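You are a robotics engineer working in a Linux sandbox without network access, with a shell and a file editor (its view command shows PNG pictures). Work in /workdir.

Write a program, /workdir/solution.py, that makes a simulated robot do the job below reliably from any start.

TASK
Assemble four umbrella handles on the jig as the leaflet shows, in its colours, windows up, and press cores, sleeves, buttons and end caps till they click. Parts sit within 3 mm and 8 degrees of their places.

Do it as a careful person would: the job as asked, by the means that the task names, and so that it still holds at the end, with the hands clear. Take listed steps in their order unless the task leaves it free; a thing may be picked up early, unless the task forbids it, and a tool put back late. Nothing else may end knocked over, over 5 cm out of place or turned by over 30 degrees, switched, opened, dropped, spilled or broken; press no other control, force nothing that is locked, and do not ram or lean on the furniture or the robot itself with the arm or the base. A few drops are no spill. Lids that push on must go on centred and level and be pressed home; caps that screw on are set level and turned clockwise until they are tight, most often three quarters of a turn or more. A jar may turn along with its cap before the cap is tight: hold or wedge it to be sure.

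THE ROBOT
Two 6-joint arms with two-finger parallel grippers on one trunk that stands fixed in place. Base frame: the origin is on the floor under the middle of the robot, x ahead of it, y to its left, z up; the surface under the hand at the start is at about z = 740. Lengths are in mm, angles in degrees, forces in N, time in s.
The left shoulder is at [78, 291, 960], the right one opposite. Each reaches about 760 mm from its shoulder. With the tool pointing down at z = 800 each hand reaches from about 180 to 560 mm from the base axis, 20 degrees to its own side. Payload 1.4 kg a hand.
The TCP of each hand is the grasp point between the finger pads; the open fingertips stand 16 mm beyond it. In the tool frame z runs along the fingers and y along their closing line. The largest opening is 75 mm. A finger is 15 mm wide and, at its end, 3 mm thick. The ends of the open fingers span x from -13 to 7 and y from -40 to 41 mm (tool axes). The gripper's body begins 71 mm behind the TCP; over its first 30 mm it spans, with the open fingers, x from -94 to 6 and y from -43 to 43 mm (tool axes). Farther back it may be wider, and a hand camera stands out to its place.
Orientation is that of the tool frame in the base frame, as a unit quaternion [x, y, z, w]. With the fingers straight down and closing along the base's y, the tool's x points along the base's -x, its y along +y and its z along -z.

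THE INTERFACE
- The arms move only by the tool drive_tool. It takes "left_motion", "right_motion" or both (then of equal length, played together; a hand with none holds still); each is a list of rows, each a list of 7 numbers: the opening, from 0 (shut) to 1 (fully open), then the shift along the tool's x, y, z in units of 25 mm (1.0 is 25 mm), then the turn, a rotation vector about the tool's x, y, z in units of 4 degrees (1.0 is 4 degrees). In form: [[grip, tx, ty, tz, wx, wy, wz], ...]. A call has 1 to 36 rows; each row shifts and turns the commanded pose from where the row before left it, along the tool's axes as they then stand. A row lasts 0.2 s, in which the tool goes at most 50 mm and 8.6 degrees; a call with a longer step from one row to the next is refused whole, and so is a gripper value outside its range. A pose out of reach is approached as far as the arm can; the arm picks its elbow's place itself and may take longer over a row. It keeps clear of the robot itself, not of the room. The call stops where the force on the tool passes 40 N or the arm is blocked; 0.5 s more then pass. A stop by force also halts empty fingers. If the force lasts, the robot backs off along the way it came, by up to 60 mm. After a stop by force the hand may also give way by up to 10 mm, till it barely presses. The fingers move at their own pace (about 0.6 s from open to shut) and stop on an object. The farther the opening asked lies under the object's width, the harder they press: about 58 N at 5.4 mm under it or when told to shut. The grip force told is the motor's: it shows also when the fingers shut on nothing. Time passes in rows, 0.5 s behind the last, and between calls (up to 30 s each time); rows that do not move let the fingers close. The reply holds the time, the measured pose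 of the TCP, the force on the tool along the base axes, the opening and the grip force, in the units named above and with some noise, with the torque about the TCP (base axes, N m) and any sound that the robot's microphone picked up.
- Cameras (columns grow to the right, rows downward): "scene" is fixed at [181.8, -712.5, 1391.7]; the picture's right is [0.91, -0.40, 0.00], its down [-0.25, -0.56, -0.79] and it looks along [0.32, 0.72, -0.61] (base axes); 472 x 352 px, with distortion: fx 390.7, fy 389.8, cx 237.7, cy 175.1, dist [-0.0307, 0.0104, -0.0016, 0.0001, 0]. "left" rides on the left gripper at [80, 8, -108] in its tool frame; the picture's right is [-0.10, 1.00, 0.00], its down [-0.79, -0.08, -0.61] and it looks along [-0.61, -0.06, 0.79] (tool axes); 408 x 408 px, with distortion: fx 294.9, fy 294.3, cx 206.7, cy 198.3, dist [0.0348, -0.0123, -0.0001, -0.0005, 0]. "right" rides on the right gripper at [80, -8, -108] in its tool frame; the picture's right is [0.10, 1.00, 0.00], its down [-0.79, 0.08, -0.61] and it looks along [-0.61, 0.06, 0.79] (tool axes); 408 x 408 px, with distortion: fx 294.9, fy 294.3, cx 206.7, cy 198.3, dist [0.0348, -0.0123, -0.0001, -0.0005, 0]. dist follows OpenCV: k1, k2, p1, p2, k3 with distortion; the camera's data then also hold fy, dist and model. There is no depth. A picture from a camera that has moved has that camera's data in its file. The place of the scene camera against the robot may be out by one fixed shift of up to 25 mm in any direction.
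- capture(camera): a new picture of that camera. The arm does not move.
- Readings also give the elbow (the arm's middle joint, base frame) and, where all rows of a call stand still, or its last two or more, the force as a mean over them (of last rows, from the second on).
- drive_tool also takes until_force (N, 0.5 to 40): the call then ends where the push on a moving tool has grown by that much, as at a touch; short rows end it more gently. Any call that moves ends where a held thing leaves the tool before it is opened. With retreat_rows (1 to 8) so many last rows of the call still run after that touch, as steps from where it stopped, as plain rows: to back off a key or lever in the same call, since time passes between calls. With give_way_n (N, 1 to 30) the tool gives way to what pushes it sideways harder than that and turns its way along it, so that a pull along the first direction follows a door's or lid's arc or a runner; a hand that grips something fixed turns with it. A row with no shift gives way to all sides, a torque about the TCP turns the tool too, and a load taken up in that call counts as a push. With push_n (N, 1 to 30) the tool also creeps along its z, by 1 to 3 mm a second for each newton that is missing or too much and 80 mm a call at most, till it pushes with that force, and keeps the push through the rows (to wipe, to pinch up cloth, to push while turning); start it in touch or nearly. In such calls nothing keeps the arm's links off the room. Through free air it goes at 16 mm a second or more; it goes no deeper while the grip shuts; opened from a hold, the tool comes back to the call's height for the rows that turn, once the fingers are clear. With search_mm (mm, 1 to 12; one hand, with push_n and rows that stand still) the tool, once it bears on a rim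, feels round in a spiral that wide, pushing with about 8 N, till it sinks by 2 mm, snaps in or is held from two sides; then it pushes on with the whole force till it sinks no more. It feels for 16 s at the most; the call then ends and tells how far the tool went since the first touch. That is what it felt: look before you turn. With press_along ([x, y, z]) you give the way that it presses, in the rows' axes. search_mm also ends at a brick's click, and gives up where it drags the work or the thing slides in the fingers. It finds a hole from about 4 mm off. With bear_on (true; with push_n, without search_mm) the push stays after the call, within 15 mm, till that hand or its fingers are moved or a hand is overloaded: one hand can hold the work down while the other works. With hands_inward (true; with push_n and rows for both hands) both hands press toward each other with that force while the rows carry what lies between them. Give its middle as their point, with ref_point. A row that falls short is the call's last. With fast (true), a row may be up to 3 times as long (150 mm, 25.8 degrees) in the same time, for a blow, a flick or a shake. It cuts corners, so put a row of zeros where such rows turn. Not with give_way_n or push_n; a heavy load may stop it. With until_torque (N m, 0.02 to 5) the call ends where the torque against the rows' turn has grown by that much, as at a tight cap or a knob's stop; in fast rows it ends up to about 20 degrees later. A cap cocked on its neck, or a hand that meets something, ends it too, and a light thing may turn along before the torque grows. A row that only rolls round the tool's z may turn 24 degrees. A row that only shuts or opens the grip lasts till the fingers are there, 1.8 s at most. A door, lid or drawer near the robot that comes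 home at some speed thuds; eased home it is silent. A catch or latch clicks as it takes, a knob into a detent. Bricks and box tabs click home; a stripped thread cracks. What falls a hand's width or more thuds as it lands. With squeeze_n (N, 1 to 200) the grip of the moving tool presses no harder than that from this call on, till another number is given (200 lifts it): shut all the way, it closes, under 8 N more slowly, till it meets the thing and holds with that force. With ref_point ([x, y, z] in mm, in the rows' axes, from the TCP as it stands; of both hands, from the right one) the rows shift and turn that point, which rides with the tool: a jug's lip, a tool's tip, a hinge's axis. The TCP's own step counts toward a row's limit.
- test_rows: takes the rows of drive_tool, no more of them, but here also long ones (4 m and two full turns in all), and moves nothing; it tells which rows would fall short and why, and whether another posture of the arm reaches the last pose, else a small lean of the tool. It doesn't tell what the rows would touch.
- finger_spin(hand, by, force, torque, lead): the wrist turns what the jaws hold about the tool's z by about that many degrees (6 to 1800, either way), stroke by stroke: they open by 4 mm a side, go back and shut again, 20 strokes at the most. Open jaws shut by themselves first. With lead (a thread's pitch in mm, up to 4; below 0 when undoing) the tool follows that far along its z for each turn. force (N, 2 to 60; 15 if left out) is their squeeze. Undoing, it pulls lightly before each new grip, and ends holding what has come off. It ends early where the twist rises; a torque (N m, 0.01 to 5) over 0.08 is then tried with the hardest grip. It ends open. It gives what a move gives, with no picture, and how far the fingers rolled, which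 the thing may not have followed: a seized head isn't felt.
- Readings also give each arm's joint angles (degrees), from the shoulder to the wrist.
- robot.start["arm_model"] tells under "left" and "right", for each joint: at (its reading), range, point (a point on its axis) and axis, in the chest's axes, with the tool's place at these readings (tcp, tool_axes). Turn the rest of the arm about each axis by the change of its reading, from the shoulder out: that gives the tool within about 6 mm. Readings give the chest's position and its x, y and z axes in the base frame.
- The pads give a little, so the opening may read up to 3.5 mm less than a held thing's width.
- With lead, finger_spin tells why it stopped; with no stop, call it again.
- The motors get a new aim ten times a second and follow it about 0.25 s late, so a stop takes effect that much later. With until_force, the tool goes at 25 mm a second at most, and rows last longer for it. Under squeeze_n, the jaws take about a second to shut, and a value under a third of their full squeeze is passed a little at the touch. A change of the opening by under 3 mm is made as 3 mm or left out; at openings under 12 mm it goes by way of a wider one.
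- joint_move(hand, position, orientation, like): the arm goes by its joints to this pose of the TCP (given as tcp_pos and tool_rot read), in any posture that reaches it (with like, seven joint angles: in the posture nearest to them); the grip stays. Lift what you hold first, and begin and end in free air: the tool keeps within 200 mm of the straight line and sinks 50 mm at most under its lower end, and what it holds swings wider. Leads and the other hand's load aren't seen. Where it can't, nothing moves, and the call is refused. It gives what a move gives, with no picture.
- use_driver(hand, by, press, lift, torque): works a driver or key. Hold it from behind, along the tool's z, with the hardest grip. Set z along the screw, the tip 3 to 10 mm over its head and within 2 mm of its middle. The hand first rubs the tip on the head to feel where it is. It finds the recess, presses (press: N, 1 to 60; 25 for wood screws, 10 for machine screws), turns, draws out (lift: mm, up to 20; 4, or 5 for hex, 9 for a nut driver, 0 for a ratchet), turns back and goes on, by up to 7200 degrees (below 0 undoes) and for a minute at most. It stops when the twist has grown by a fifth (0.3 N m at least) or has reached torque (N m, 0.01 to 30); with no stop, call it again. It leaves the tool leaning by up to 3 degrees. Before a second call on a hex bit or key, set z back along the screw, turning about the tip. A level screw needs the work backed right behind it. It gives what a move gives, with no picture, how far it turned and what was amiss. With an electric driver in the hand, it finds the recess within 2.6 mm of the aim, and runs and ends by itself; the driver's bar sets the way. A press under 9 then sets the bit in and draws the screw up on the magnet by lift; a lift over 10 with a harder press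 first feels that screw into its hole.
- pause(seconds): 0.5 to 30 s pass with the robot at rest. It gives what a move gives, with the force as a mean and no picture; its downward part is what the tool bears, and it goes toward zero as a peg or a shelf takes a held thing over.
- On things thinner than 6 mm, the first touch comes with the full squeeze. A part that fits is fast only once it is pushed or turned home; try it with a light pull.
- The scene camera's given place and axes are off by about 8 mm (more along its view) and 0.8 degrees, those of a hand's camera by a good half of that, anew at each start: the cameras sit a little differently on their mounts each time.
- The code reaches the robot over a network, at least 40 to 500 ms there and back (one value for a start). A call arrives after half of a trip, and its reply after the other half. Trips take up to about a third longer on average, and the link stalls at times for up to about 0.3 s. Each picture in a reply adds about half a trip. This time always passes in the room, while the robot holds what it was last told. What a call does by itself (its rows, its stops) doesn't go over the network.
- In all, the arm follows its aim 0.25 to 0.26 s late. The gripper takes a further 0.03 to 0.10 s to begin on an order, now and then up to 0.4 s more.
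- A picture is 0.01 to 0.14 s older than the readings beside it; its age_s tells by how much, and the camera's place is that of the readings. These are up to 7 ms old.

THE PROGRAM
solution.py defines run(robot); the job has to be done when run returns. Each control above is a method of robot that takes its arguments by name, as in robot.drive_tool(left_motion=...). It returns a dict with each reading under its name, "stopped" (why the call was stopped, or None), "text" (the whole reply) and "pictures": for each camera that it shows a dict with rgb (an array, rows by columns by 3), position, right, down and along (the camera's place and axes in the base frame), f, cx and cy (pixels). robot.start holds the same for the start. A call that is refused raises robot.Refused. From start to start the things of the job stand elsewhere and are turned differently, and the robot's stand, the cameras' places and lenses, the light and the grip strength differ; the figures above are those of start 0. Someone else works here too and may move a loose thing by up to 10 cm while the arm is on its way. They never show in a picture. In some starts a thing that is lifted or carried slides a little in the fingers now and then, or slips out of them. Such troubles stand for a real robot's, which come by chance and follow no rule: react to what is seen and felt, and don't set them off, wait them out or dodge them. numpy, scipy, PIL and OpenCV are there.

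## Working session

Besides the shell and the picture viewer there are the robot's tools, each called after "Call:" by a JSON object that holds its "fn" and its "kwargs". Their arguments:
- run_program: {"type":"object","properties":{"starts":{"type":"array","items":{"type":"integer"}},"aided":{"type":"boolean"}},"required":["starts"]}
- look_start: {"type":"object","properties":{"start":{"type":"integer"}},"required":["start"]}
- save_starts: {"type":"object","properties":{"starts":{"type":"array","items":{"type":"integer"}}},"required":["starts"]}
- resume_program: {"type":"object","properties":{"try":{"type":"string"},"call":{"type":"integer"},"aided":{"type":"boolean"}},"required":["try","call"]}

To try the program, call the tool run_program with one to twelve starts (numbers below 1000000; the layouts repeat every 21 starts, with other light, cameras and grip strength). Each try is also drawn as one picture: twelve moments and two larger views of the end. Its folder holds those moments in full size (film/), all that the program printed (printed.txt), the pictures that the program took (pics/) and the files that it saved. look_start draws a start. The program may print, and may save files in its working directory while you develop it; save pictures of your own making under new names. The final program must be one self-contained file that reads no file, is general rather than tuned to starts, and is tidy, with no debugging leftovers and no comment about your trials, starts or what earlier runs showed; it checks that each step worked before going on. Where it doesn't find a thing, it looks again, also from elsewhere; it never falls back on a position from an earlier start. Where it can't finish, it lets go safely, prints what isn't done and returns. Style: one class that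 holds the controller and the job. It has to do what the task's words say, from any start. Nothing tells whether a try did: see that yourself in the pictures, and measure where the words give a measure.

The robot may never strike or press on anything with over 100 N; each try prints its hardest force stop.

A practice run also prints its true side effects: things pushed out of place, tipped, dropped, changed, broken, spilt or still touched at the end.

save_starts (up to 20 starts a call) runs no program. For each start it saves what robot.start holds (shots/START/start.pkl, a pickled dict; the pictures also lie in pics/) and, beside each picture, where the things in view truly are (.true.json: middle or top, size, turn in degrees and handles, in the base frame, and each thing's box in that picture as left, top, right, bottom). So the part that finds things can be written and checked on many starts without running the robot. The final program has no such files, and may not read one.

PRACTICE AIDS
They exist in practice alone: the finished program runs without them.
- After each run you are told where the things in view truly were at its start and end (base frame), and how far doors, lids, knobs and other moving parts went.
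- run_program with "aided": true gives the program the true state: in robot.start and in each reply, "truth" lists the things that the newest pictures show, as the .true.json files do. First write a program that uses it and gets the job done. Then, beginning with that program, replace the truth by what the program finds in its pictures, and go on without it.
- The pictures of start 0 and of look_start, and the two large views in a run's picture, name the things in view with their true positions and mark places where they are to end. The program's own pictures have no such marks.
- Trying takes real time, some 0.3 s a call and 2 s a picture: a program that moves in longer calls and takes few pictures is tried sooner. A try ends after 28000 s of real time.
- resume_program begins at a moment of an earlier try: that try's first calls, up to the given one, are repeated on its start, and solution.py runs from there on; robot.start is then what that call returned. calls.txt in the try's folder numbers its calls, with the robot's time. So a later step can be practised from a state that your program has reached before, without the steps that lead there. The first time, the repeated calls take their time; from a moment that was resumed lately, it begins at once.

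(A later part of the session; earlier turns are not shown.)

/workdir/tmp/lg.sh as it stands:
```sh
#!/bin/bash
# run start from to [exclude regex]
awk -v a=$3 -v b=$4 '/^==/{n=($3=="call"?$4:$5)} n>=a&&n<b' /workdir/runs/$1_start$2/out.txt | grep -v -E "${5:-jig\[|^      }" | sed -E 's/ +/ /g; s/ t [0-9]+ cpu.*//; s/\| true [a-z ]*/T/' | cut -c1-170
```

```bash
cd /workdir && tmp/lg.sh 027 51 738 1114 'jig\[|^      |settle|grip\['
```

```text
== button 1 call 738
 inspect[738+5] white button (353 -323 747) yaw -34 tilt 88 s0.78 -> (354 -323 747) yaw 103 tilt 90 s0.69 T(354 -323 748) yaw 31.0 tilt 90
 stage? white button (354 -323 747) yaw 103 tilt 90 s0.69 direct None
 pick[743] right cost 6.3 w 11.2 open 25.2 [ -13.9 0. -5.6 -0. -114. -0. ] tool [ 7. -24. 24.]
 locate[745] button True [-0.68 0.22 -0.51 -3.29 -0.15 -1.3 ] T(354 -323 748) yaw 31.0 tilt 90
 locate[747] button True [-0.92 0.62 -0.83 0.7 -0.13 -0.11] T(354 -323 748) yaw 31.0 tilt 90
 locate[749] button True [ 0.67 1.16 -0.5 -0.47 -1.19 0.03] T(354 -323 748) yaw 31.0 tilt 90
 STAGED white button (412 -451 749) yaw 130 tilt 90 s0.69 call 759
== button 1 call 759
 inspect[759+4] white button (412 -451 749) yaw 130 tilt 90 s0.69 -> (413 -451 747) yaw -97 tilt 92 s0.70 T(413 -451 748) yaw 54.0 tilt 90
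 stage? white button (413 -451 747) yaw -97 tilt 92 s0.70 direct right 5.6
 pick[763] right cost 5.6 w 11.2 open 25.2 [ -9.3 0. 14.4 0. -55. 0. ] tool [ 38. 17. -125.]
 locate[765] button True [ 0.59 0.67 0.69 -3.43 1.21 0.76] T(413 -451 748) yaw 54.0 tilt 90
 locate[767] button True [ 0.14 -0.75 0.29 -1.22 0.59 0.21] T(413 -451 748) yaw 54.0 tilt 90
 locate[769] button True [-0.11 -0.16 -1.28 -0.03 1.1 0.56] T(413 -451 748) yaw 54.0 tilt 90
 floor -0.39
 mount[780]
 slide 9.2 (-11.8 1.1) r[ 0.4 0. -0.2] -> 2.7 (-10.3 2.1) r[ 0.6 -0.3 -0.4]
 touch -1.27
 slide 4.0 (-24.2 1.4) r[ 0.6 -0.3 -0.4] -> 10.1 (-23.6 1.6) r[ 0.5 -0.3 -0.4]
 slide 5.8 (-0.1 0.2) r[-0.2 -1.2 -0.4] -> 3.8 (1.7 1.3) r[ 0. -1.7 -0.6]
 nudge (2.2, 1.3) 4.1 (2.0 1.5) r[ 0.1 -1.8 -0.6]
 slide 5.5 (-0.8 -0.8) r[-0.4 0.7 0.1] -> 4.9 (0.5 1.8) r[0.4 0.1 0.3]
 nudge (2.2, 1.3) 5.3 (0.2 2.6) r[ 0.5 -0.1 0.3]
 slide 6.3 (-0.6 -1.1) r[-0.3 0.1 0.4] -> 4.8 (-0.1 0.3) r[ 0.3 -0.2 0.5]
 nudge (2.2, 1.3) 4.9 (0.1 0.7) r[ 0.3 -0.3 0.5]
 slide 6.3 (-2.3 -0.6) r[-0.6 -0.4 0. ] -> 5.0 (-0.9 0.8) r[ 0.1 -1.1 -0.4]
 nudge (2.2, 1.3) 5.3 (-0.7 1.1) r[ 0.1 -1.2 -0.3]
 slide 6.0 (-0.6 -1.9) r[0.6 0.3 0.3] -> 5.0 (1.7 -1.0) r[ 1. -0.6 -0.1]
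 nudge (2.2, 1.3) 5.1 (1.8 -0.1) r[ 1.1 -0.7 -0. ]
 slide 5.4 (-0.9 -1.7) r[ 1. -1.1 0.9] -> 3.9 (0.3 0.3) r[ 1.5 -1.6 1.1]
 nudge (2.2, 1.3) 4.1 (0.1 0.9) r[ 1.7 -1.7 1.1]
 slide 6.9 (-1.4 -2.7) r[ 0.4 -0.5 0.2] -> 3.3 (-0.6 -2.2) r[ 0.7 -0.9 -0.2]
 nudge (2.2, 1.3) 3.9 (-0.9 -1.5) r[ 0.7 -1.1 -0.1]
 slide 5.9 (-1.0 -2.0) r[0.2 0.2 0.6] -> 3.3 (-0.8 -1.3) r[0.4 0. 0.7]
 nudge (2.2, 1.3) 3.6 (-1.6 0.2) r[ 0.5 -0.1 0.9]
 slide 6.2 (-0.1 -1.7) r[ 0.3 0.3 -0.7] -> 3.4 (1.2 -0.2) r[ 0.8 -0.3 -0.9]
 nudge (2.2, 1.3) 3.7 (1.3 0.3) r[ 0.9 -0.5 -0.9]
 slide 5.9 (-1.2 -2.2) r[ 0.7 0.7 -0.2] -> 4.1 (0.6 0.7) r[ 1.4 0.2 -0.2]
 nudge (2.2, 1.3) 4.2 (1.1 1.8) r[ 1.6 -0.1 -0.2]
 slide 6.0 (-1.4 -2.2) r[0.4 1.6 0.2] -> 4.3 (1.2 -1.1) r[ 0.6 0.7 -0.2]
 nudge (2.2, 1.3) 4.6 (1.1 -0.7) r[ 0.6 0.5 -0.1]
 slide 6.1 (-2.0 -1.8) r[ 0. -0.6 0.4] -> 3.9 (-0.6 0.5) r[ 0.8 -1.1 0.5]
 nudge (2.2, 1.3) 4.1 (-0.8 1.5) r[ 1. -1.2 0.5]
Trying again: the button does not go in
 in enter < mount < fit_part < persist call 871
== button 1 call 881
 inspect[881+5] white button (334 144 743) yaw 75 tilt 1 s0.70 -> (339 161 744) yaw 75 tilt 3 s0.74 T(338 160 744) yaw 74.0 tilt 180
 pick[886] left cost 0.0 w 11.2 open 25.2 [ -0.8 0. 17.1 0. -10. 0. ] tool [ -6. -8. -105.]
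 locate[888] button True [ 0.35 -0.03 0.55 -0.55 2.12 -1.35] T(338 160 744) yaw 74.0 tilt 180
 locate[890] button True [ 0.33 -0.11 -0.29 -0.61 0.98 -0.54] T(338 160 744) yaw 74.0 tilt 180
 locate[892] button True [ 0.08 -0.16 -0.38 0.27 0.09 -0.25] T(338 160 744) yaw 74.0 tilt 180
 floor 0.94
 mount[901]
 slide 7.2 (-11.2 -0.1) r[-0.1 0.1 -0.3] -> 5.2 (-9.7 -0.1) r[-0.1 -0.1 -0.5]
 touch 1.24
 slide 4.0 (-8.6 -0.2) r[-0.1 -0.1 -0.5] -> 5.9 (-9.2 0.5) r[ 0.1 0.2 -0.4]
 slide 5.6 (0.3 0.1) r[-0.6 0.1 0.6] -> 3.3 (1.9 -1.1) r[-0.9 -0.2 0.8]
 nudge (2.2, 1.3) 3.2 (1.8 -0.9) r[-0.9 -0.2 0.8]
 slide 5.3 (-0.9 0.4) r[-0.6 0.8 0.2] -> 0.7 (-0.8 -0.1) r[-0.7 1. 0.2]
 nudge (2.2, 1.3) 0.6 (-1.3 1.1) r[-0.6 1.2 0.4]
 entered[923] [0. 0.]
 poke [ 1.59 -0.82 -0.2 ]
 nudge (4, 2) 
 press[946] False at [ 38.3 -14.93 -8.62] of 42.0 [-0.76 -4.01 0.03]
 BUTTON[926] False T(445 110 803) yaw 180.0 tilt 180 seat [444.55 110.31 802.66]
 poke [ 0.25 -0.94 -0.1 ]
 nudge (4, 2) 
 press[970] False at [ 38.3 -12.19 -12.19] of 42.0 [-1.25 -5.94 -0.5 ]
 BUTTON[948] False T(445 111 803) yaw 180.0 tilt 180 seat [444.55 110.3 802.66]
 stage? white button (445 110 804) yaw -0 tilt 180 s0.74 direct None
 pick[972] left cost 6.1 w 16.3 open 30.3 [ 0. 4.5 -14.7 -110.4 110.4 29.6] tool [-24. -23. -88.]
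 locate[974] button True [ 0.77 1.3 -0.45 -1.72 0.73 0.74] T(443 108 803) yaw 180.0 tilt 171
 locate[976] button True [ 0.05 0.79 -0.26 -3.04 -0.76 0.31] T(443 108 803) yaw 180.0 tilt 171
 locate[978] button True [-0.18 0.47 -0.39 1.17 -0.81 0.84] T(443 108 803) yaw 180.0 tilt 171
 STAGED white button (251 465 758) yaw -120 tilt 109 s0.74 call 993
 MOUNTED button 1 clicks 9
== button 1 call 993
 inspect[993+4] white button (251 465 758) yaw -120 tilt 109 s0.74 -> (256 465 744) yaw -150 tilt 179 s0.87 T(255 466 744) yaw -150.0 tilt 0
 stage? white button (256 465 744) yaw -150 tilt 179 s0.87 direct None
 pick[997] left cost 5.8 w 16.3 open 30.3 [ 0. 2.3 -15. -117.6 -117.6 -18.6] tool [ 8. 17. -60.]
 locate[1000] button True [ 0.94 -0.94 -1.15 0.03 -0.6 0.41] T(255 466 744) yaw -150.0 tilt 0
 locate[1002] button True [ 0.05 -0.27 -0.93 0.1 0.62 -0.16] T(255 466 744) yaw -150.0 tilt 0
 locate[1004] button True [ 0.17 0.32 -0.16 0.35 0.13 0.31] T(255 466 744) yaw -150.0 tilt 0
 STAGED white button (307 59 747) yaw 15 tilt 178 s0.87 call 1015
== button 1 call 1015
 inspect[1015+5] white button (307 59 747) yaw 15 tilt 178 s0.87 -> (308 57 745) yaw 15 tilt 93 s0.77 T(307 57 744) yaw -165.0 tilt 0
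 stage? white button (308 57 745) yaw 15 tilt 93 s0.77 direct None
 pick[1020] left cost 5.7 w 16.3 open 30.3 [ 0. 14.2 6. -42.1 42.1 82.7] tool [-24. -35. -72.]
 locate[1023] button True [ 0.04 -1.11 0.27 1.72 -0.13 2.24] T(307 57 744) yaw -165.0 tilt 0
 locate[1025] button True [-0.55 -0.4 0.25 -0.87 1.26 0.36] T(307 57 744) yaw -165.0 tilt 0
 locate[1027] button True [ 0.17 -0.55 -0.2 1.61 -0.3 0.68] T(307 57 744) yaw -165.0 tilt 0
 STAGED white button (307 88 750) yaw 150 tilt 21 s0.77 call 1042
== button 1 call 1042
 inspect[1042+5] white button (307 88 750) yaw 150 tilt 21 s0.77 -> (306 86 745) yaw 150 tilt 92 s0.74 T(305 85 746) yaw 152.0 tilt 90
 stage? white button (306 86 745) yaw 150 tilt 92 s0.74 direct None
 pick[1047] left cost 7.0 w 16.3 open 30.3 [ 0. 14.9 -2.1 -73.7 73.7 66.3] tool [ 4. 2. -120.]
 locate[1050] button True [ 0.12 -0.38 -1.4 -0.79 1.34 0.34] T(305 85 746) yaw 152.0 tilt 90
 locate[1052] button True [-0.35 -0.59 -0.06 -1.61 1.12 -0.56] T(305 85 746) yaw 152.0 tilt 90
 locate[1054] button True [ 0.62 -0.8 -0.36 -0.21 1.08 0.03] T(305 85 746) yaw 152.0 tilt 90
 STAGED white button (308 -20 744) yaw -60 tilt 93 s0.74 call 1065
== button 1 call 1065
 inspect[1065+5] white button (308 -20 744) yaw -60 tilt 93 s0.74 -> (307 -19 747) yaw -141 tilt 99 s0.74 T(308 -21 746) yaw -61.0 tilt 90
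 stage? white button (307 -19 747) yaw -141 tilt 99 s0.74 direct None
 pick[1070] left cost 5.3 w 11.2 open 25.2 [ 12.5 -0. -0.8 133.8 -0. 120.4] tool [ 3. 2. -148.]
 locate[1073] button True [-0.69 -4.07 -1.71 1.55 0.69 0.3 ] T(308 -21 746) yaw -61.0 tilt 90
 locate[1075] button True [-1.44 -0.26 0.41 -0.87 0.42 0.66] T(308 -21 746) yaw -61.0 tilt 90
 locate[1077] button True [-1.05 0.12 -0.31 -0.73 -0.28 0.79] T(308 -21 746) yaw -61.0 tilt 90
 STAGED white button (524 304 745) yaw 58 tilt 99 s0.74 call 1093
== button 1 call 1093
 inspect[1093+4] white button (524 304 745) yaw 58 tilt 99 s0.74 -> (523 305 745) yaw 140 tilt 90 s0.61 T(522 306 746) yaw 138.0 tilt 90
 stage? white button (523 305 745) yaw 140 tilt 90 s0.61 direct None
 pick[1097] left cost 8.1 w 8.4 open 22.4 [ 1.1 15. -0. 6.5 124.2 124.2] tool [ -1. -5. -40.]
 locate[1099] button True [ 0.73 0.36 -0.13 1.17 -3.29 1.87] T(522 306 746) yaw 138.0 tilt 90
 locate[1101] button True [ 0.69 0.46 -0.17 0.32 -0.36 1.37] T(522 306 746) yaw 138.0 tilt 90
 locate[1103] button True [ 0.2 0.04 0.42 -0.56 -0.62 -0.35] T(522 306 746) yaw 138.0 tilt 90
 STAGED white button (551 359 747) yaw -160 tilt 90 s0.61 call 1114
```

```bash
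cd /workdir && tmp/lg.sh 027 56 923 1000; tail -5 runs/027_start56/out.txt; echo; tmp/lg.sh 027 50 930 1019 'jig\[|^      |grip\['
```

```text
== button 2 call 923
 inspect[923+5] black button (559 -262 744) yaw 6 tilt 2 s0.94 -> (558 -260 743) yaw 6 tilt 1 s0.86 T(559 -261 744) yaw -175.0 tilt 0
 pick[928] right cost 0.4 w 11.2 open 25.2 [ -3. 0. 17.3 0. -25. 0. ] tool [ 1. -24. 6.]
 locate[930] button True [ 0.6 -0.49 -0.25 0.86 1.02 -0.19] T(559 -261 744) yaw -175.0 tilt 0
 locate[932] button True [ 0.13 0.4 -0.46 1.06 0.13 0.14] T(559 -261 744) yaw -175.0 tilt 0
 locate[934] button True [ 0.53 0.2 -0.3 0.27 -0.93 0.28] T(559 -261 744) yaw -175.0 tilt 0
 floor 0.97
 settle 2.44 in 6 [-2.04 0.86 -1.21 -0.31 -0.25 0.13]
 grip[944] gap 10.3 Q 0.78 [ 0.36 -0.15 -1.12 0.08 0.68 0.12] 
 mount[944]
 grip[946] gap 10.3 Q 0.66 [ 0.22 -0.22 -0.95 0.01 0.95 0.13] 
 grip[948] gap 10.3 Q 0.49 [-0.03 -0.06 -0.42 -0.07 -0.73 0.12] 
 slide 5.4 (-15.4 0.1) r[ 0.2 -0. 0.1] -> 5.8 (-15.9 -0.2) r[ 0.1 -0.1 0.1]
 touch 1.80
 slide 4.0 (-13.1 0.0) r[ 0.1 -0.1 0.1] -> 8.4 (-14.3 -0.9) r[0.1 0.1 0.3]
 grip[953] gap 10.3 Q 0.60 [-0.08 -0.1 -0.12 -0.1 -0.19 0.24] 
 settle 0.83 in 4 
 grip[958] gap 10.3 Q 0.42 [-2.44 -0.32 2.06 -0.71 -7.78 1.16] SLID
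 settle 5.18 in 4 [ 1.52 1.59 2.08 -4. 4.93 0.12]
 slide 3.7 (-1.3 -1.4) r[ 4. -4.9 -0.1] -> 4.3 (-1.2 -1.3) r[ 4.1 -5.3 -0.1]
 nudge (2.2, 1.3) 4.5 (-1.2 -1.5) r[ 4.2 -5.4 -0. ]
Trying again: a pose is out of reach
 in route < move < enter < mount < fit_part < persist call 964
 in route < move < enter < mount < fit_part < persist call 966
 in route < move < enter < mount < fit_part < persist call 968
Stopped: a pose is out of reach
Not done: button of handle 3, button of handle 4, cap of handle 1, cap of handle 2, cap of handle 3, cap of handle 4
== end call 970
drag left [ 0.07 -0.08 0.01 0.05 0.07 -0.03 -0.03 0.02 0.12 0.06 0.01 0.03]
drag right [ 0.02 0.59 -0.6 0.56 -0.07 -0.16 -0.1 0.14 0.3 0.06 0.05 -0.09]
Stopped: a pose is out of reach
Not done: button of handle 3, button of handle 4, cap of handle 1, cap of handle 2, cap of handle 3, cap of handle 4
== end  call 970 t 1801 cpu 80 MB 310
drag left [ 0.07 -0.08  0.01  0.05  0.07 -0.03 -0.03  0.02  0.12  0.06  0.01  0.03]
drag right [ 0.02  0.59 -0.6   0.56 -0.07 -0.16 -0.1   0.14  0.3   0.06  0.05 -0.09]

== button 1 call 930
 inspect[930+5] white button (428 -149 743) yaw -98 tilt 2 s0.95 -> (429 -149 744) yaw -97 tilt 3 s0.92 T(428 -149 744) yaw 84.0 tilt 0
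 pick[935] right cost 0.8 w 11.2 open 25.2 [ -4.2 0. 17.2 0. -30. 0. ] tool [ 20. -22. 81.]
 locate[937] button True [ 0.05 -0.06 1.05 0.65 1.6 0.26] T(428 -149 744) yaw 84.0 tilt 0
 locate[939] button True [-0.96 -0.15 0.74 -0.49 0.45 1.72] T(428 -149 744) yaw 84.0 tilt 0
 locate[941] button True [ 0.41 0.31 -0.3 0.73 -0.84 0.56] T(428 -149 744) yaw 84.0 tilt 0
 floor -0.97
 settle 0.74 in 3 
 mount[948]
 slide 4.6 (-11.8 -3.2) r[-0.2 0.3 -0.2] -> 4.8 (-12.4 -3.5) r[-0.2 0.3 0.3]
 touch 0.77
 slide 4.0 (-11.1 -3.5) r[-0.2 0.3 0.3] -> 8.3 (-12.0 -5.5) r[-0.5 0.6 0.2]
 settle 9.38 in 4 [ 3.94 2.38 2.13 0.42 -0.62 -0.08]
 settle 4.78 in 4 [-1.72 -1.55 -1.26 -0.51 1.56 -0.2 ]
 slide 7.3 (1.7 1.5) r[ 0.5 -1.6 0.2] -> 0.9 (0.7 0.3) r[ 0.4 -1.4 0.2]
 nudge (2.2, 1.3) 0.8 (0.4 0.7) r[ 0.5 -1.4 0.3]
 entered[968] [0. 0.]
 settle 1.02 in 3 
 poke [-0.78 -0.96 0.37]
 nudge (4, 2) 
 [989] REPLY stopped in row 6 (right hand): the force on the tool passed its limit at 40 N (the readings are from after the stop); the commanded pose is now the measured 
 press[990] False at [42. -0. -0.] of 42.0 [-1.84 -0.09 -1.25]
 BUTTON[971] False T(495 59 804) yaw 0.0 tilt 3 seat [494.28 60.63 802.79]
Trying again: a pose is out of reach
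 in route < move < poke < press_button < persist call 994
 stage? white button (494 61 804) yaw 0 tilt 180 s0.92 direct None
 pick[996] left cost 6.4 w 16.3 open 30.3 [ 0. 5.1 -14.1 -117.6 -117.6 -18.6] tool [-14. 14. 89.]
 locate[1003] button True [-1.07 -2.23 -1.03 -0.21 -0.08 -0. ] T(495 58 804) yaw 0.0 tilt 3
 locate[1005] button True [ 0.07 -0.24 -1.33 -2.25 0.07 -1.01] T(495 58 804) yaw 0.0 tilt 3
 locate[1007] button True [ 0.11 -0.44 -1.26 -1.99 -0.03 0.67] T(495 58 804) yaw 0.0 tilt 3
 settle 0.87 in 2 
 settle 0.97 in 0 
 STAGED white button (305 116 748) yaw -30 tilt 110 s0.92 call 1019
 MOUNTED button 1 clicks 9
```

```bash
cd /workdir && cat src/d_job.py
```

```text
# ---------------------------------------------------------------------------------- the robot

HANDS = ('left', 'right')
STIFFNESS = np.array([80., 80, 80, 10, 10, 10])                     # N m per radian
FRICTION = np.array([.38, .62, .2, .65, .67, .56])                  # degrees by which a joint trails its command
LEVER_FRICTION = np.array([0, .0011, .0009, .0022, 0, 0])           # more for each mm that the tool stands out from it
BEND_FRICTION = np.array([0, .008, .0045, 0, 0, 0])                 # and for each degree that it is bent
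IMBALANCE = {'left': (-.03, -.1, -.22, 0, .01, .08), 'right': (0, -.4, .02, -.02, .1, .11)}   # its lag when at ease
EASE = np.array([.13, .22, .18, .29, .29, .27])                     # so much less lag is left after a small step
KICK = np.array([.1, .4, .3, .5, .5, .5])                           # the brief extra lead that frees a joint
FLEX = np.array([.3, .1, .07, .08, .15, .13])                       # the share of a lag that the motors don't read
FLEX_RANGE = np.array([[-.46, -1.54, -1.32, -.94, -.66, -.6], [.46, 1.43, .72, .72, .77, .66]])   # the lags that it holds for
SLACK = np.array([.14, .07, .1, .15, .15, .15])                     # what no calibration foretells, in degrees
SLACK_TRAVEL = np.array([.8, 8, 8, 8, 4, 4])                        # the travel that renews it
SCATTER = np.array([.08, .16, .2, .15, .1, .1])                    # by how much a small step misses
MOST_LAG = 27.5                                                     # beyond this the arm counts as blocked
MOST_FORCE = 42.
FEELING = .1                                                        # the pace of a move that may end in a touch
SAFE_HEIGHT = 826.
PARKED = 260, 25, 950
TABLE_SIDE = 603.                                                   # how far to the left of the jig the table ends, at the room's wall
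TRUNK_EDGE = np.array([161., 834])                                  # x and z of the upper front edge of the robot's stand
OFFSET, PLAY, BASE, TOOL = (slice(6 * i, 6 * i + 6) for i in range(4))
JIG = slice(48, 54)
USUAL_ERRORS = np.r_[0, .3, .3, 0, 0, 0, np.zeros(6), 2.8, 0, -.7, 0, -.53, 0, 0, 0, -2, 0, -.1, 0]
JIG_GUESS = shift(500, 70, PEG_HEIGHT)
PLATE = plain([block(-74, 0, -160, 160, -42, -33.8)])
SWEEP = ((260, -35, 930, -12, -45), (230, -28, 930, -12, 0), (230, 15, 930, -12, 0), (230, 45, 930, -12, 0), (370, 33, 940, 0, 0),
         (470, 26, 950, 18, 0), (470, 4, 950, 18, 0), (370, 8, 940, 0, 0), (370, -22, 940, 0, 0), (470, -18, 950, 18, 0),
         (435, -20, 885, 0, 90), (330, 0, 930, 0, 0), (300, 25, 930, 0, -45))
ASIDES = np.array(list(product(np.arange(-4, 4.1, .25), repeat=2)))
OUTLOOKS = [turn('z', yaw) @ turn('y', -pitch) @ DOWN @ turn('z', roll)
            for yaw in range(-90, 91, 15) for pitch in range(-25, 46, 10) for roll in range(-90, 91, 45)]
CELLS = np.stack(np.meshgrid(np.arange(170, 725, 3.), np.arange(-560, 740, 3.), [TABLE + 5], indexing='ij'), -1)[:, :, 0]


def base_of(hand):
    return shift(60, 300 if hand == 'left' else -300, 920)


def around(hand, radius, bearing, height, pitch=0., roll=0.):
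    """A tool pose by its distance from the arm's base, its bearing toward the arm's own side and its lean outward."""
    pose = shift(60, -300, height) @ turn('z', -bearing) @ shift(radius) @ turn('y', -pitch) @ DOWN @ turn('z', -roll)
    return pose * MIRROR[hand]


def flex(lag):
    return (FLEX - .04) * np.clip(lag, *FLEX_RANGE) + .04 * lag


def sag(joints):
    """How far the weight of the arm bends its shoulder and wrist beyond what the motors read."""
    return np.sin(np.radians(np.cumsum(joints * (0, 1, 1, 1, 0, 0), -1))) * (0, .48, 0, .75, 0, 0)


class Assembler:
    """The controller of both arms, and the job."""

    def __init__(self, robot):
        self.robot, self.clicks, self.sweeps, self.chance = robot, 0, 0, np.random.default_rng(0)
        self.blanks, self.failures = [], []
        self.errors, self.doubt = self.first_guess()
        self.sightings = []
        self.work, self.kinds, self.things, self.fixtures, self.arms = jig_shape(), part_kinds(), [], [], {}
        for index, hand in enumerate(HANDS):
            self.arms[hand] = Record(span=slice(24 * index, 24 * index + 24), opening=75., drag=np.zeros((2, 6)),
                                     table=np.float32([5.14, .08, .21]), held=None, grip=None, adrift=True)
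        self.read(robot.start)
        for hand, arm in self.arms.items():
            arm.command = arm.anchor = arm.joints
            arm.mount = inv(forward(hand, arm.joints)[0]) @ self.camera_reading(robot.start['pictures'][hand])
            arm.camera = arm.mount

    # ------------------------------------------------------------------------------ where the hands truly are

    @staticmethod
    def first_guess():
        """The errors of both arms and of the jig's place, and their covariance; an arm's turn the tool more than they shift it."""
        sizes = np.r_[.45, .25, .55, 2.8, 1.5, 2.4, SLACK, 1, 1, 1.8, .18, .25, .01, .4, .25, 1.5, .12, .12, .3]
        doubts = []
        for hand in HANDS:
            pose, jacobian = forward(hand, np.array([0., 35, 86, 59, 90, 0]))
            mix = np.eye(24)
            mix[12:15, OFFSET] = -pose[:3, :3] @ jacobian[:3]
            doubts.append(mix @ np.diag(sizes ** 2) @ mix.T)
        return np.r_[USUAL_ERRORS, USUAL_ERRORS, np.zeros(6)], block_diag(*doubts, spread([50, 80, .5], [.05, .05, 8]))

    def tool(self, hand, sensitivity=False):
        """The tool's true pose, as far as it is known; also its twist for each of the arm's errors, if asked."""
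        arm = self.arms[hand]
        errors = self.errors[arm.span]
        links = arm.joints + errors[OFFSET] + errors[PLAY] * self.kept(hand) + sag(arm.joints) - flex(arm.command - arm.joints)
        pose, jacobian = forward(hand, links)
        pose = base_of(hand) @ twist(errors[BASE]) @ inv(base_of(hand)) @ pose @ twist(errors[TOOL])
        if sensitivity:
            return pose, np.c_[jacobian, jacobian, adjoint(inv(pose) @ base_of(hand)), np.eye(6)]
        return pose

    def angles(self, hand, poses):
        """The angles that the motors would read, but for their flex, at true tool poses; and the room to the limits."""
        errors = self.errors[self.arms[hand].span]
        base = base_of(hand) @ twist(errors[BASE]) @ inv(base_of(hand))
        links, room = inverse(hand, inv(base) @ poses @ inv(twist(errors[TOOL])))
        return links - errors[OFFSET] - errors[PLAY] * self.kept(hand) - sag(links), room

    @property
    def jig(self):
        return JIG_GUESS @ twist(self.errors[JIG])

    def kept(self, hand):
        """The share of each joint's play that is still as it was at the hand's last picture."""
        arm = self.arms[hand]
        return np.exp(-np.maximum(np.abs(arm.joints - arm.anchor) - .08, 0) / SLACK_TRAVEL)

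    def note_joints(self, hand, joints):
        """Brings what is known of an arm's play up to the joint angles of a picture."""
        arm, keep = self.arms[hand], np.ones(len(self.errors))
        arm.joints = joints
        keep[arm.span][PLAY] = self.kept(hand)
        fresh = np.zeros(len(self.errors))
        fresh[arm.span][PLAY] = SLACK ** 2
        self.errors *= keep
        self.doubt = self.doubt * np.outer(keep, keep) + np.diag(fresh * (1 - keep ** 2))
        arm.anchor = joints

    def listen(self, reply):
        self.clicks += 'snap' in str(reply.get('heard'))
        return reply

    def read(self, reply):
        self.reply = self.listen(reply)
        for hand, arm in self.arms.items():
            joints = np.delete(reply[hand + '_joint angles'], 2)
            pose, jacobian = forward(hand, joints)
            miss = apply(inv(pose), reply[hand + '_tcp_pos'])
            arm.joints = joints + jacobian[:3].T @ np.linalg.solve(jacobian[:3] @ jacobian[:3].T + 2 * np.eye(3), miss)
            arm.gap = reply[hand + '_finger_gap']
        return reply

    # ------------------------------------------------------------------------------ looking

    @staticmethod
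    def camera_reading(picture):
        axes = np.c_[picture['right'], picture['down'], picture['along']]
        return frame(Rotation.from_matrix(axes).as_matrix(), picture['position'])

    def look(self, hand):
        """A new picture from a hand's camera, with what is needed to place it later."""
        arm = self.arms[hand]
        picture = self.listen(self.robot.capture(camera=hand))['pictures'][hand]
        self.note_joints(hand, inverse(hand, self.camera_reading(picture) @ inv(arm.mount))[0])
        view = prepare(picture, arm.table)
        view.hand, view.joints, view.command, view.gap = hand, arm.joints, arm.command, arm.gap
        self.place_view(view)
        return view

    def place_view(self, view):
        arm = self.arms[view.hand]
        now = arm.joints, arm.command
        arm.joints, arm.command = view.joints, view.command
        tool, view.sensitivity = self.tool(view.hand, True)
        arm.joints, arm.command = now
        view.pose = tool @ arm.camera
        fingers = combine([(inv(arm.camera), finger_shape(view.gap))])
        view.blockers, view.free = fingers.planes, ~cover(view, fingers.solids, 3)

    def calibrate_camera(self, hand, views):
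        """Finds where the camera sits on its hand from the fingers in its pictures."""
        arm, fingers = self.arms[hand], finger_shape(views[0].gap)
        nominal = inv(arm.mount)
        doubt = adjoint(arm.mount) @ spread([3, 3, 5.5], .35) @ adjoint(arm.mount).T
        views = [sharpen(prepare(view.lens, arm.table)) for view in views]
        pose = max((fit(view, fingers, nominal, doubt * 3, reach=24, start=shift(z=depth) @ nominal)
                    for view in views[:3] for depth in (-9, -3, 3, 9)), key=lambda result: result.support).pose
        for _ in range(2):
            results = [fit(view, fingers, pose, spread(3, 1), widths=(1.4, 1)) for view in views]
            information = sum(result.information for result in results) * 4 / len(views)
            pull = sum(result.information @ untwist(inv(pose) @ result.pose) for result in results) * 4 / len(views)
            pose = pose @ twist(np.linalg.solve(information + inv(doubt), pull + inv(doubt) @ untwist(inv(pose) @ nominal)))
        arm.camera = inv(pose)

    def balance_colours(self, hand, views):
        """Takes the commonest pale yellow on the table's plane for the table's tone in this camera."""
        grid, tones = np.array(list(product(range(230, 640, 12), range(-450, 560, 12), [TABLE]))), []
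        for view in views:
            points = apply(inv(view.pose), grid)
            pixels = project(view.lens, points)
            seen = (points[:, 2] > 50) & (pixels > 0).all(1) & (pixels < view.rgb.shape[0]).all(1)
            tones.append(sample(view.tone, pixels[None])[0][seen])
        tones = np.vstack(tones)
        tones = tones[(tones[:, 0] > -.4) & (norm(tones[:, 1:], axis=1) < .15)]
        middle = np.median(tones, axis=0)
        for _ in range(4):
            middle = np.median(tones[norm(tones[:, 1:] - middle[1:], axis=1) < .05], axis=0)
        self.arms[hand].table += middle
        for view in views:
            vars(view).update(vars(prepare(view.lens, self.arms[hand].table)))
            self.place_view(view)

    def find_jig(self, view):
        """Looks for the jig by the coloured labels on its wall; tells whether it was found."""
        self.note_joints(view.hand, view.joints)
        self.place_view(view)
        pose, slopes = self.expect_jig(view)
        doubt = slopes @ self.doubt @ slopes.T + spread(.5, .2)
        marks = []
        for y, colour, area in zip(PEGS, ('red', 'blue', 'pink', 'teal'), (60, 200, 200, 200)):
            for blob in blobs(view, patches(view, colour)[0], PEG_HEIGHT + 14, .3 * area, 2 * area):
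                if np.abs(blob.place - apply(self.jig, (0, y, 0))).max() < 170:
                    marks.append(((9.2, y, 14), blob.pixel, blob.place))
        pairs = [(a, b) for a, b in product(marks, marks)
                 if a[0][1] > b[0][1] and norm((a[2] - b[2]) / (a[0][1] - b[0][1]) - (0, 1, 0)) < .4]
        best, sharp = None, sharpen(view)
        for group in sorted(pairs, key=lambda pair: pair[1][0][1] - pair[0][0][1])[:8] + [(mark,) for mark in marks[:6]]:
            points, pixels = (np.array([mark[i] for mark in group]) for i in (0, 1))
            for roll in (0, -4, 4):
                start = pin(view, pose @ turn('x', roll), doubt, points, pixels)
                result = fit(sharp, self.work, pose, 2 * doubt, reach=5, widths=(5, 4, 3, 2, 1.4, 1, 1), start=start)
                if result.support > 80 and (best is None or result.quality > best.quality):
                    best = result
            if best and best.quality > .72:
                break
        self.last = best
        if best is None or best.quality < .58:
            return False
        self.learn(view, best)
        return True

    def expect_jig(self, view):
        """Where the jig should be in a view, and how that depends on the errors."""
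        pose = inv(view.pose) @ self.jig
        slopes = np.zeros((6, len(self.errors)))
        slopes[:, self.arms[view.hand].span] = -adjoint(inv(self.arms[view.hand].camera @ pose)) @ view.sensitivity
        slopes[:, JIG] = np.eye(6)
        return pose, slopes

    def learn(self, view, result):
        """Corrects the arm's errors and the jig's place by a fit of the jig; a surprise is put down to the joints' play."""
        noise = inv(result.information + 1e-4 * np.eye(6)) + spread(.1, .03)
        if self.sightings is not None:
            self.sightings.append((view, result.pose, noise))
            self.solve_errors()
        else:
            pose, slopes = self.expect_jig(view)
            miss, play = untwist(inv(pose) @ result.pose), np.zeros(len(self.errors))
            play[self.arms[view.hand].span][PLAY] = SLACK ** 2
            self.doubt += np.diag(play) * np.clip(miss @ inv(slopes @ self.doubt @ slopes.T + noise) @ miss / 12 - 1, 0, 4)
            gain = self.doubt @ slopes.T @ inv(slopes @ self.doubt @ slopes.T + noise)
            self.errors = self.errors + gain @ miss
            self.doubt = self.doubt - gain @ slopes @ self.doubt
            self.doubt = (self.doubt + self.doubt.T) / 2
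        self.place_view(view)

    def solve_errors(self):
        """Works the errors out anew from all the sightings of the jig so far, with little weight on odd ones."""
        usual, doubt = self.first_guess()
        for stage in range(5):
            information = inv(doubt)
            pull = information @ (usual - self.errors)
            for view, seen, noise in self.sightings:
                self.place_view(view)
                pose, slopes = self.expect_jig(view)
                miss, play = untwist(inv(pose) @ seen), slopes[:, self.arms[view.hand].span][:, PLAY]
                weight = inv(noise + play @ np.diag(SLACK ** 2) @ play.T)
                weight /= 1 + (stage > 1) * miss @ weight @ miss / 24
                play[:] = 0
                information = information + slopes.T @ weight @ slopes
                pull = pull + slopes.T @ weight @ miss
            self.doubt = inv(information)
            self.errors = self.errors + self.doubt @ pull

    def sight_jig(self, view, blockers=None):
        """Measures the jig in a view and learns from it; tells whether that worked."""
        pose, slopes = self.expect_jig(view)
        doubt = slopes @ self.doubt @ slopes.T * 3 + spread(.3, .1)
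        edges = visible(view, pose, self.work, blockers)[0]
        if len(edges) < 60:
            return False
        jacobian = outline(view, pose, edges)[2]
        reach = min(40., 1.5 * np.sqrt(np.percentile(np.einsum('ij,jk,ik->i', jacobian, doubt, jacobian), 80)))
        result = fit(sharpen(view), self.work, pose, doubt, blockers, reach, (5, 4, 3, 2, 1.4, 1) if reach > 12 else (2.5, 2, 1.4, 1))
        self.last = result
        if result.quality < (.55 if reach > 12 else .4):
            return False
        self.learn(view, result)
        return True

    # ------------------------------------------------------------------------------ motors

    def rows(self, hand, commands):
        """The rows of drive_tool that take an arm's command through (joint angles, pace) pairs."""
        arm, rows = self.arms[hand], []
        pose = forward(hand, arm.command)[0]
        for goal, pace in commands:
            for count in range(1, 200):
                poses = [pose] + [forward(hand, q)[0] for q in np.linspace(arm.command, goal, count + 1)[1:]]
                steps = np.array([untwist(inv(a) @ b) for a, b in zip(poses, poses[1:])]) / [25, 25, 25, 4, 4, 4]
                if norm(steps.reshape(-1, 3), axis=1).max() < 1.95 * pace:
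                    break
            rows += [[arm.opening / 75, *step] for step in steps.tolist()]
            pose, arm.command = poses[-1], np.array(goal)
        return rows

    def drive(self, commands, rest=0, **options):
        """Plays joint commands, given for each hand that moves; tells why it stopped, if it did."""
        rows = {hand: self.rows(hand, goals) for hand, goals in commands.items()}
        count = max(map(len, rows.values())) + rest
        for hand in rows:
            rows[hand] += [[self.arms[hand].opening / 75] + [0.] * 6] * (count - len(rows[hand]))
        for first in range(0, count, 36):
            motions = {hand + '_motion': rows[hand][first:first + 36] for hand in rows}
            reply = self.read(self.robot.drive_tool(**motions, **options))
            if reply['stopped'] or 'out of reach' in reply['text']:
                return self.note_stop(reply)
        return None

    def note_stop(self, reply):
        """A stop leaves both arms commanded to about where they are; gives its reason."""
        for arm in self.arms.values():
            arm.command, arm.adrift = arm.joints.copy(), True
        return reply['stopped'] or 'out of reach'

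    def take_command(self, hand, joints):
        """Goes to joint angles in free air, which also makes them the known command."""
        arm, pose = self.arms[hand], forward(hand, joints)[0]
        quaternion = Rotation.from_matrix(pose[:3, :3]).as_quat()
        reply = self.read(self.robot.joint_move(hand=hand, position=pose[:3, 3].tolist(), orientation=quaternion.tolist()))
        arm.command, arm.adrift = np.array(joints), False
        if reply['stopped']:
            self.note_stop(reply)
```

```bash
cd /workdir && cat src/a_geom.py | sed -n 60,120p; cat dev/dv.py; cat tmp/v1.py
```

```text
def adjoint(pose):
    """Takes a small twist about the axes of `pose` to the same twist in its parent frame."""
    rotation = pose[:3, :3]
    return np.block([[rotation, np.radians(skew(pose[:3, 3]) @ rotation)], [np.zeros((3, 3)), rotation]])


def spread(shifts, turns):
    """The covariance of a twist with these standard deviations."""
    return np.diag(np.r_[np.broadcast_to(shifts, 3), np.broadcast_to(turns, 3)].astype(float) ** 2)


# ---------------------------------------------------------------------------------- arms

MIRROR = {'right': np.ones((4, 4)), 'left': np.outer([1, -1, 1, 1], [1, -1, 1, 1])}
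AXES = np.array([[0, 0, 1], [0, 1, 0], [0, 1, 0], [0, 1, 0], [1, 0, 0], [0, 1, 0]], float)
PIVOTS = np.array([[60, -300, 960], [80, -300, 960], [80, -300, 1224], [20, -300, 1469],
                   [20, -300, 1543], [20, -300, 1543]], float)
TOOL_AT_ZERO = frame([[1, 0, 0], [0, 0, 1], [0, -1, 0]], (64, -133.7, 1543))
LOWEST_JOINTS = np.array([-70, -60, 36, -84, 20, -113])
HIGHEST_JOINTS = np.array([100, 110, 168, 84, 160, 113])
DOWN = turn('y', 180)


def forward(hand, joints):
    """The tool's pose, and its twist (in its own axes) for a degree of each joint."""
    pose, axes, pivots = np.eye(4), [], []
    for axis, pivot, angle in zip(AXES, PIVOTS, joints):
        axes.append(pose[:3, :3] @ axis)
        pivots.append(apply(pose, pivot))
        rotation = cv2.Rodrigues(axis * np.radians(angle))[0]
        pose = pose @ frame(rotation, pivot - rotation @ pivot)
    pose = pose @ TOOL_AT_ZERO
    shifts = np.radians(np.cross(axes, pose[:3, 3] - pivots)) @ pose[:3, :3]
    signs = MIRROR[hand][0, :3]
    jacobian = np.c_[shifts * signs, np.array(axes) @ pose[:3, :3] * signs * signs[1]].T
    return pose * MIRROR[hand], jacobian


def inverse(hand, poses):
    """The joint angles for tool poses, and how many degrees they stay inside their limits."""
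    poses = poses * MIRROR[hand]
    x, y, z, tip = (poses[..., :3, i] for i in range(4))
    wrist = tip - 44 * x - 166.3 * z - PIVOTS[0]
    heading = np.arctan2(wrist[..., 1], wrist[..., 0])
    across = np.stack([-np.sin(heading), np.cos(heading), 0 * heading], -1)
    slope = np.arctan2(np.cos(heading) * z[..., 0] + np.sin(heading) * z[..., 1], z[..., 2])
    slope = (slope + np.pi / 2) % (2 * np.pi) - np.pi / 2
    out = np.hypot(wrist[..., 0], wrist[..., 1]) - 20 - 74 * np.sin(slope)
    up = wrist[..., 2] - 74 * np.cos(slope)
    upper, fore, kink = 264, np.hypot(60, 245), np.arctan2(60, 245)
    stretch = (out ** 2 + up ** 2 - upper ** 2 - fore ** 2) / (2 * upper * fore)
    bend = np.arccos(np.clip(stretch, -1, .96))
    shoulder = np.arctan2(out, up) - np.arctan2(fore * np.sin(bend), upper + fore * np.cos(bend))
    joints = np.degrees(np.stack([
        heading, shoulder, bend + kink, slope - shoulder - bend - kink,
        np.arccos(np.clip((across * z).sum(-1), -1, 1)),
        np.arctan2((across * x).sum(-1), (across * y).sum(-1))], -1))
    room = np.minimum(joints - LOWEST_JOINTS, HIGHEST_JOINTS - joints).min(-1)
    return joints, room - 60 * np.maximum(stretch - .96, 0)


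import os; os.environ["OPENBLAS_NUM_THREADS"]="1"
import sys,pickle,glob,inspect,time
from prog import *
cv2.setNumThreads(1)
np.set_printoptions(precision=2,suppress=True,linewidth=200)
def load(f): return pickle.load(open(f,'rb'))
def campose(p): return frame(Rotation.from_matrix(np.c_[p['right'],p['down'],p['along']]).as_matrix(),p['position'])
NOM={'right':twist([80.37,-8.28,-107.76,-30.58,-27.75,81.13]),'left':twist([78.79,7.66,-107.94,-28.45,-31.37,91.8])}
def draw(v,items,s=2,gamma=True,crop=None,size=None):
    im=v.lens['rgb'][:,:,::-1]
    if gamma: im=(255*(im/255.)**.6).astype(np.uint8)
    im=cv2.resize(np.ascontiguousarray(im),None,fx=s,fy=s,interpolation=cv2.INTER_CUBIC)
    for it in items:
        T,m=it[:2]; col=it[2] if len(it)>2 else (0,255,0)
        e=visible(v,T,m,it[3] if len(it)>3 else None)[0]
        for u in project(v.lens,apply(T,e[:,:3])): cv2.circle(im,tuple(np.round(((u+.5)*s-.5)*16).astype(int)),11,col,-1,cv2.LINE_AA,4)
    if size:
        c=project(v.lens,items[0][0][:3,3]) if crop is None else np.array(crop)
        im=cv2.getRectSubPix(im,(size,size),tuple(map(float,c*s)))
    return np.ascontiguousarray(im[::-1,::-1])
def grid(ims,cols):
    H=max(i.shape[0] for i in ims);W=max(i.shape[1] for i in ims);o=np.zeros((H*((len(ims)+cols-1)//cols),W*cols,3),np.uint8)
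    for k,i in enumerate(ims): o[k//cols*H:k//cols*H+i.shape[0],k%cols*W:k%cols*W+i.shape[1]]=i
    return o
def label(im,t): cv2.putText(im,t,(3,13),0,.45,(0,0,0),3); cv2.putText(im,t,(3,13),0,.45,(0,255,255),1); return im
def shapefit(items,build,fixed=(),widths=(2,1.5,1,1,1),sd=1.,par=None):
    """items: dict(v,T,T0,cov,[blk]); optimises poses T and the keyword parameters of build"""
    p0={k:v.default for k,v in inspect.signature(build).parameters.items()}; p0.update(par or {}); par=dict(p0); names=[k for k in par if k not in fixed]; N=len(names)
    for w in widths:
        m=build(**par); ms=[build(**{**par,k:par[k]+1e-3}) for k in names]
        H=np.eye(N)/sd**2; g=np.array([p0[k]-par[k] for k in names])/sd**2; back=[]; allr=[]
        for d in items:
            v,T=d['v'],d['T']; e,ix=visible(v,T,m,d.get('blk'))
            if len(e)<8: continue
            u,n,Jp=outline(v,T,e); r,q=match(v,u,n,w); Js=[]
            for m2 in ms:
                if len(m2.edges)!=len(m.edges): Js.append(0*r); continue
                de=(m2.edges-m.edges)[ix]/1e-3; dirn=(e[:,:3]-m.edges[ix,:3])/np.where(e[:,6:7]==0,1,e[:,6:7])
                Js.append((Jp[:,:3]*(de[:,:3]+dirn*de[:,6:7])).sum(1))
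            Js=np.stack(Js,1); ww=e[:,7]*q/(1+(2*r/w)**2)/(.7*w)**2; I=inv(d['cov'])
            A=Jp.T@(Jp*ww[:,None])+I; B=Jp.T@(Js*ww[:,None]); b=Jp.T@(ww*r)+I@untwist(inv(T)@d['T0'])
            H+=Js.T@(Js*ww[:,None])-B.T@inv(A)@B; g+=Js.T@(ww*r)-B.T@inv(A)@b; back.append((d,A,B,b)); allr.append(np.c_[ix,r,q])
            d['Q']=e[:,7]@(q*np.exp(-.5*(r/.8)**2))/e[:,7].sum()
        s=np.linalg.solve(H,g)
        for k,x in zip(names,s): par[k]+=x
        for d,A,B,b in back: d['T']=d['T']@twist(np.linalg.solve(A,b-B@s))
    print(', '.join('%s=%.2f'%(k,par[k]) for k in par)); print('  sd',np.sqrt(np.diag(inv(H)))); print('  Q',np.percentile([d.get('Q',0) for d in items],[0,10,50,90]))
    return par,np.vstack(allr)
import json
def looks(run,s):
    L=[]
    with open(glob.glob(f'/workdir/runs/{run}_start{s}')[0]+'/looks.pkl','rb') as f:
        while True:
            try: L.append(pickle.load(f)); L[-1]['dir']=f'/workdir/runs/{run}_start{s}'
            except EOFError: break
    P=sorted([f[:-4] for f in glob.glob(L[0]['dir']+'/pics/*.png') if '/000_' not in f],key=lambda f:int(f.split('/')[-1].split('_')[0])); N=sorted({d['n'] for d in L}); P=P[len(P)-len(N):]
    M=dict(zip(N,P))
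    for d in L: d['file']=M[d['n']]
    return L
def lview(d):
    b=d['file']; assert b.endswith(d['h']); p=json.load(open(b+'.json')); p['rgb']=cv2.imread(b+'.png')[:,:,::-1].copy()
    v=prepare(p,d['table']); v.pose=d['pose']; v.hand=d['h']; v.gap=d['gap']; v.joints=d['q']; v.command=d['c']; v.n=d['n']
    F=combine([(inv(d['camera']),finger_shape(d['gap']))]); v.blockers,v.free=F.planes,~cover(v,F.solids,3); return v
def state(run,s,n):
    A=Assembler.__new__(Assembler); vars(A).update(load(f'/workdir/runs/{run}_start{s}/state_{n:04d}.pkl')); K=part_kinds()
    for k in K: vars(A.kinds[k]).update(vars(K[k]))
    return A
import sys;sys.path.insert(0,'/workdir/dev')
from dv import *
def view(f):
    d=load(f); v=prepare(d['pic'],d['table']); v.pose=d['pose']; v.blockers=finger_shape(d['gap']).planes@d['camera']; return d,v
if __name__=='__main__':
    out,s,cols,size=sys.argv[1],float(sys.argv[2]),int(sys.argv[3]),int(sys.argv[4]); ims=[]
    for pat in sys.argv[5:]:
        for f in sorted(glob.glob(pat)):
            d,v=view(f); c=project(v.lens,apply(inv(d['camera']),(0,0,12)))
            ims.append(label(draw(v,[],s,crop=c,size=size),f.split('/')[1][4:]+' '+f.split('/')[-1][4:-4]))
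    cv2.imwrite(out,grid(ims,cols))
```

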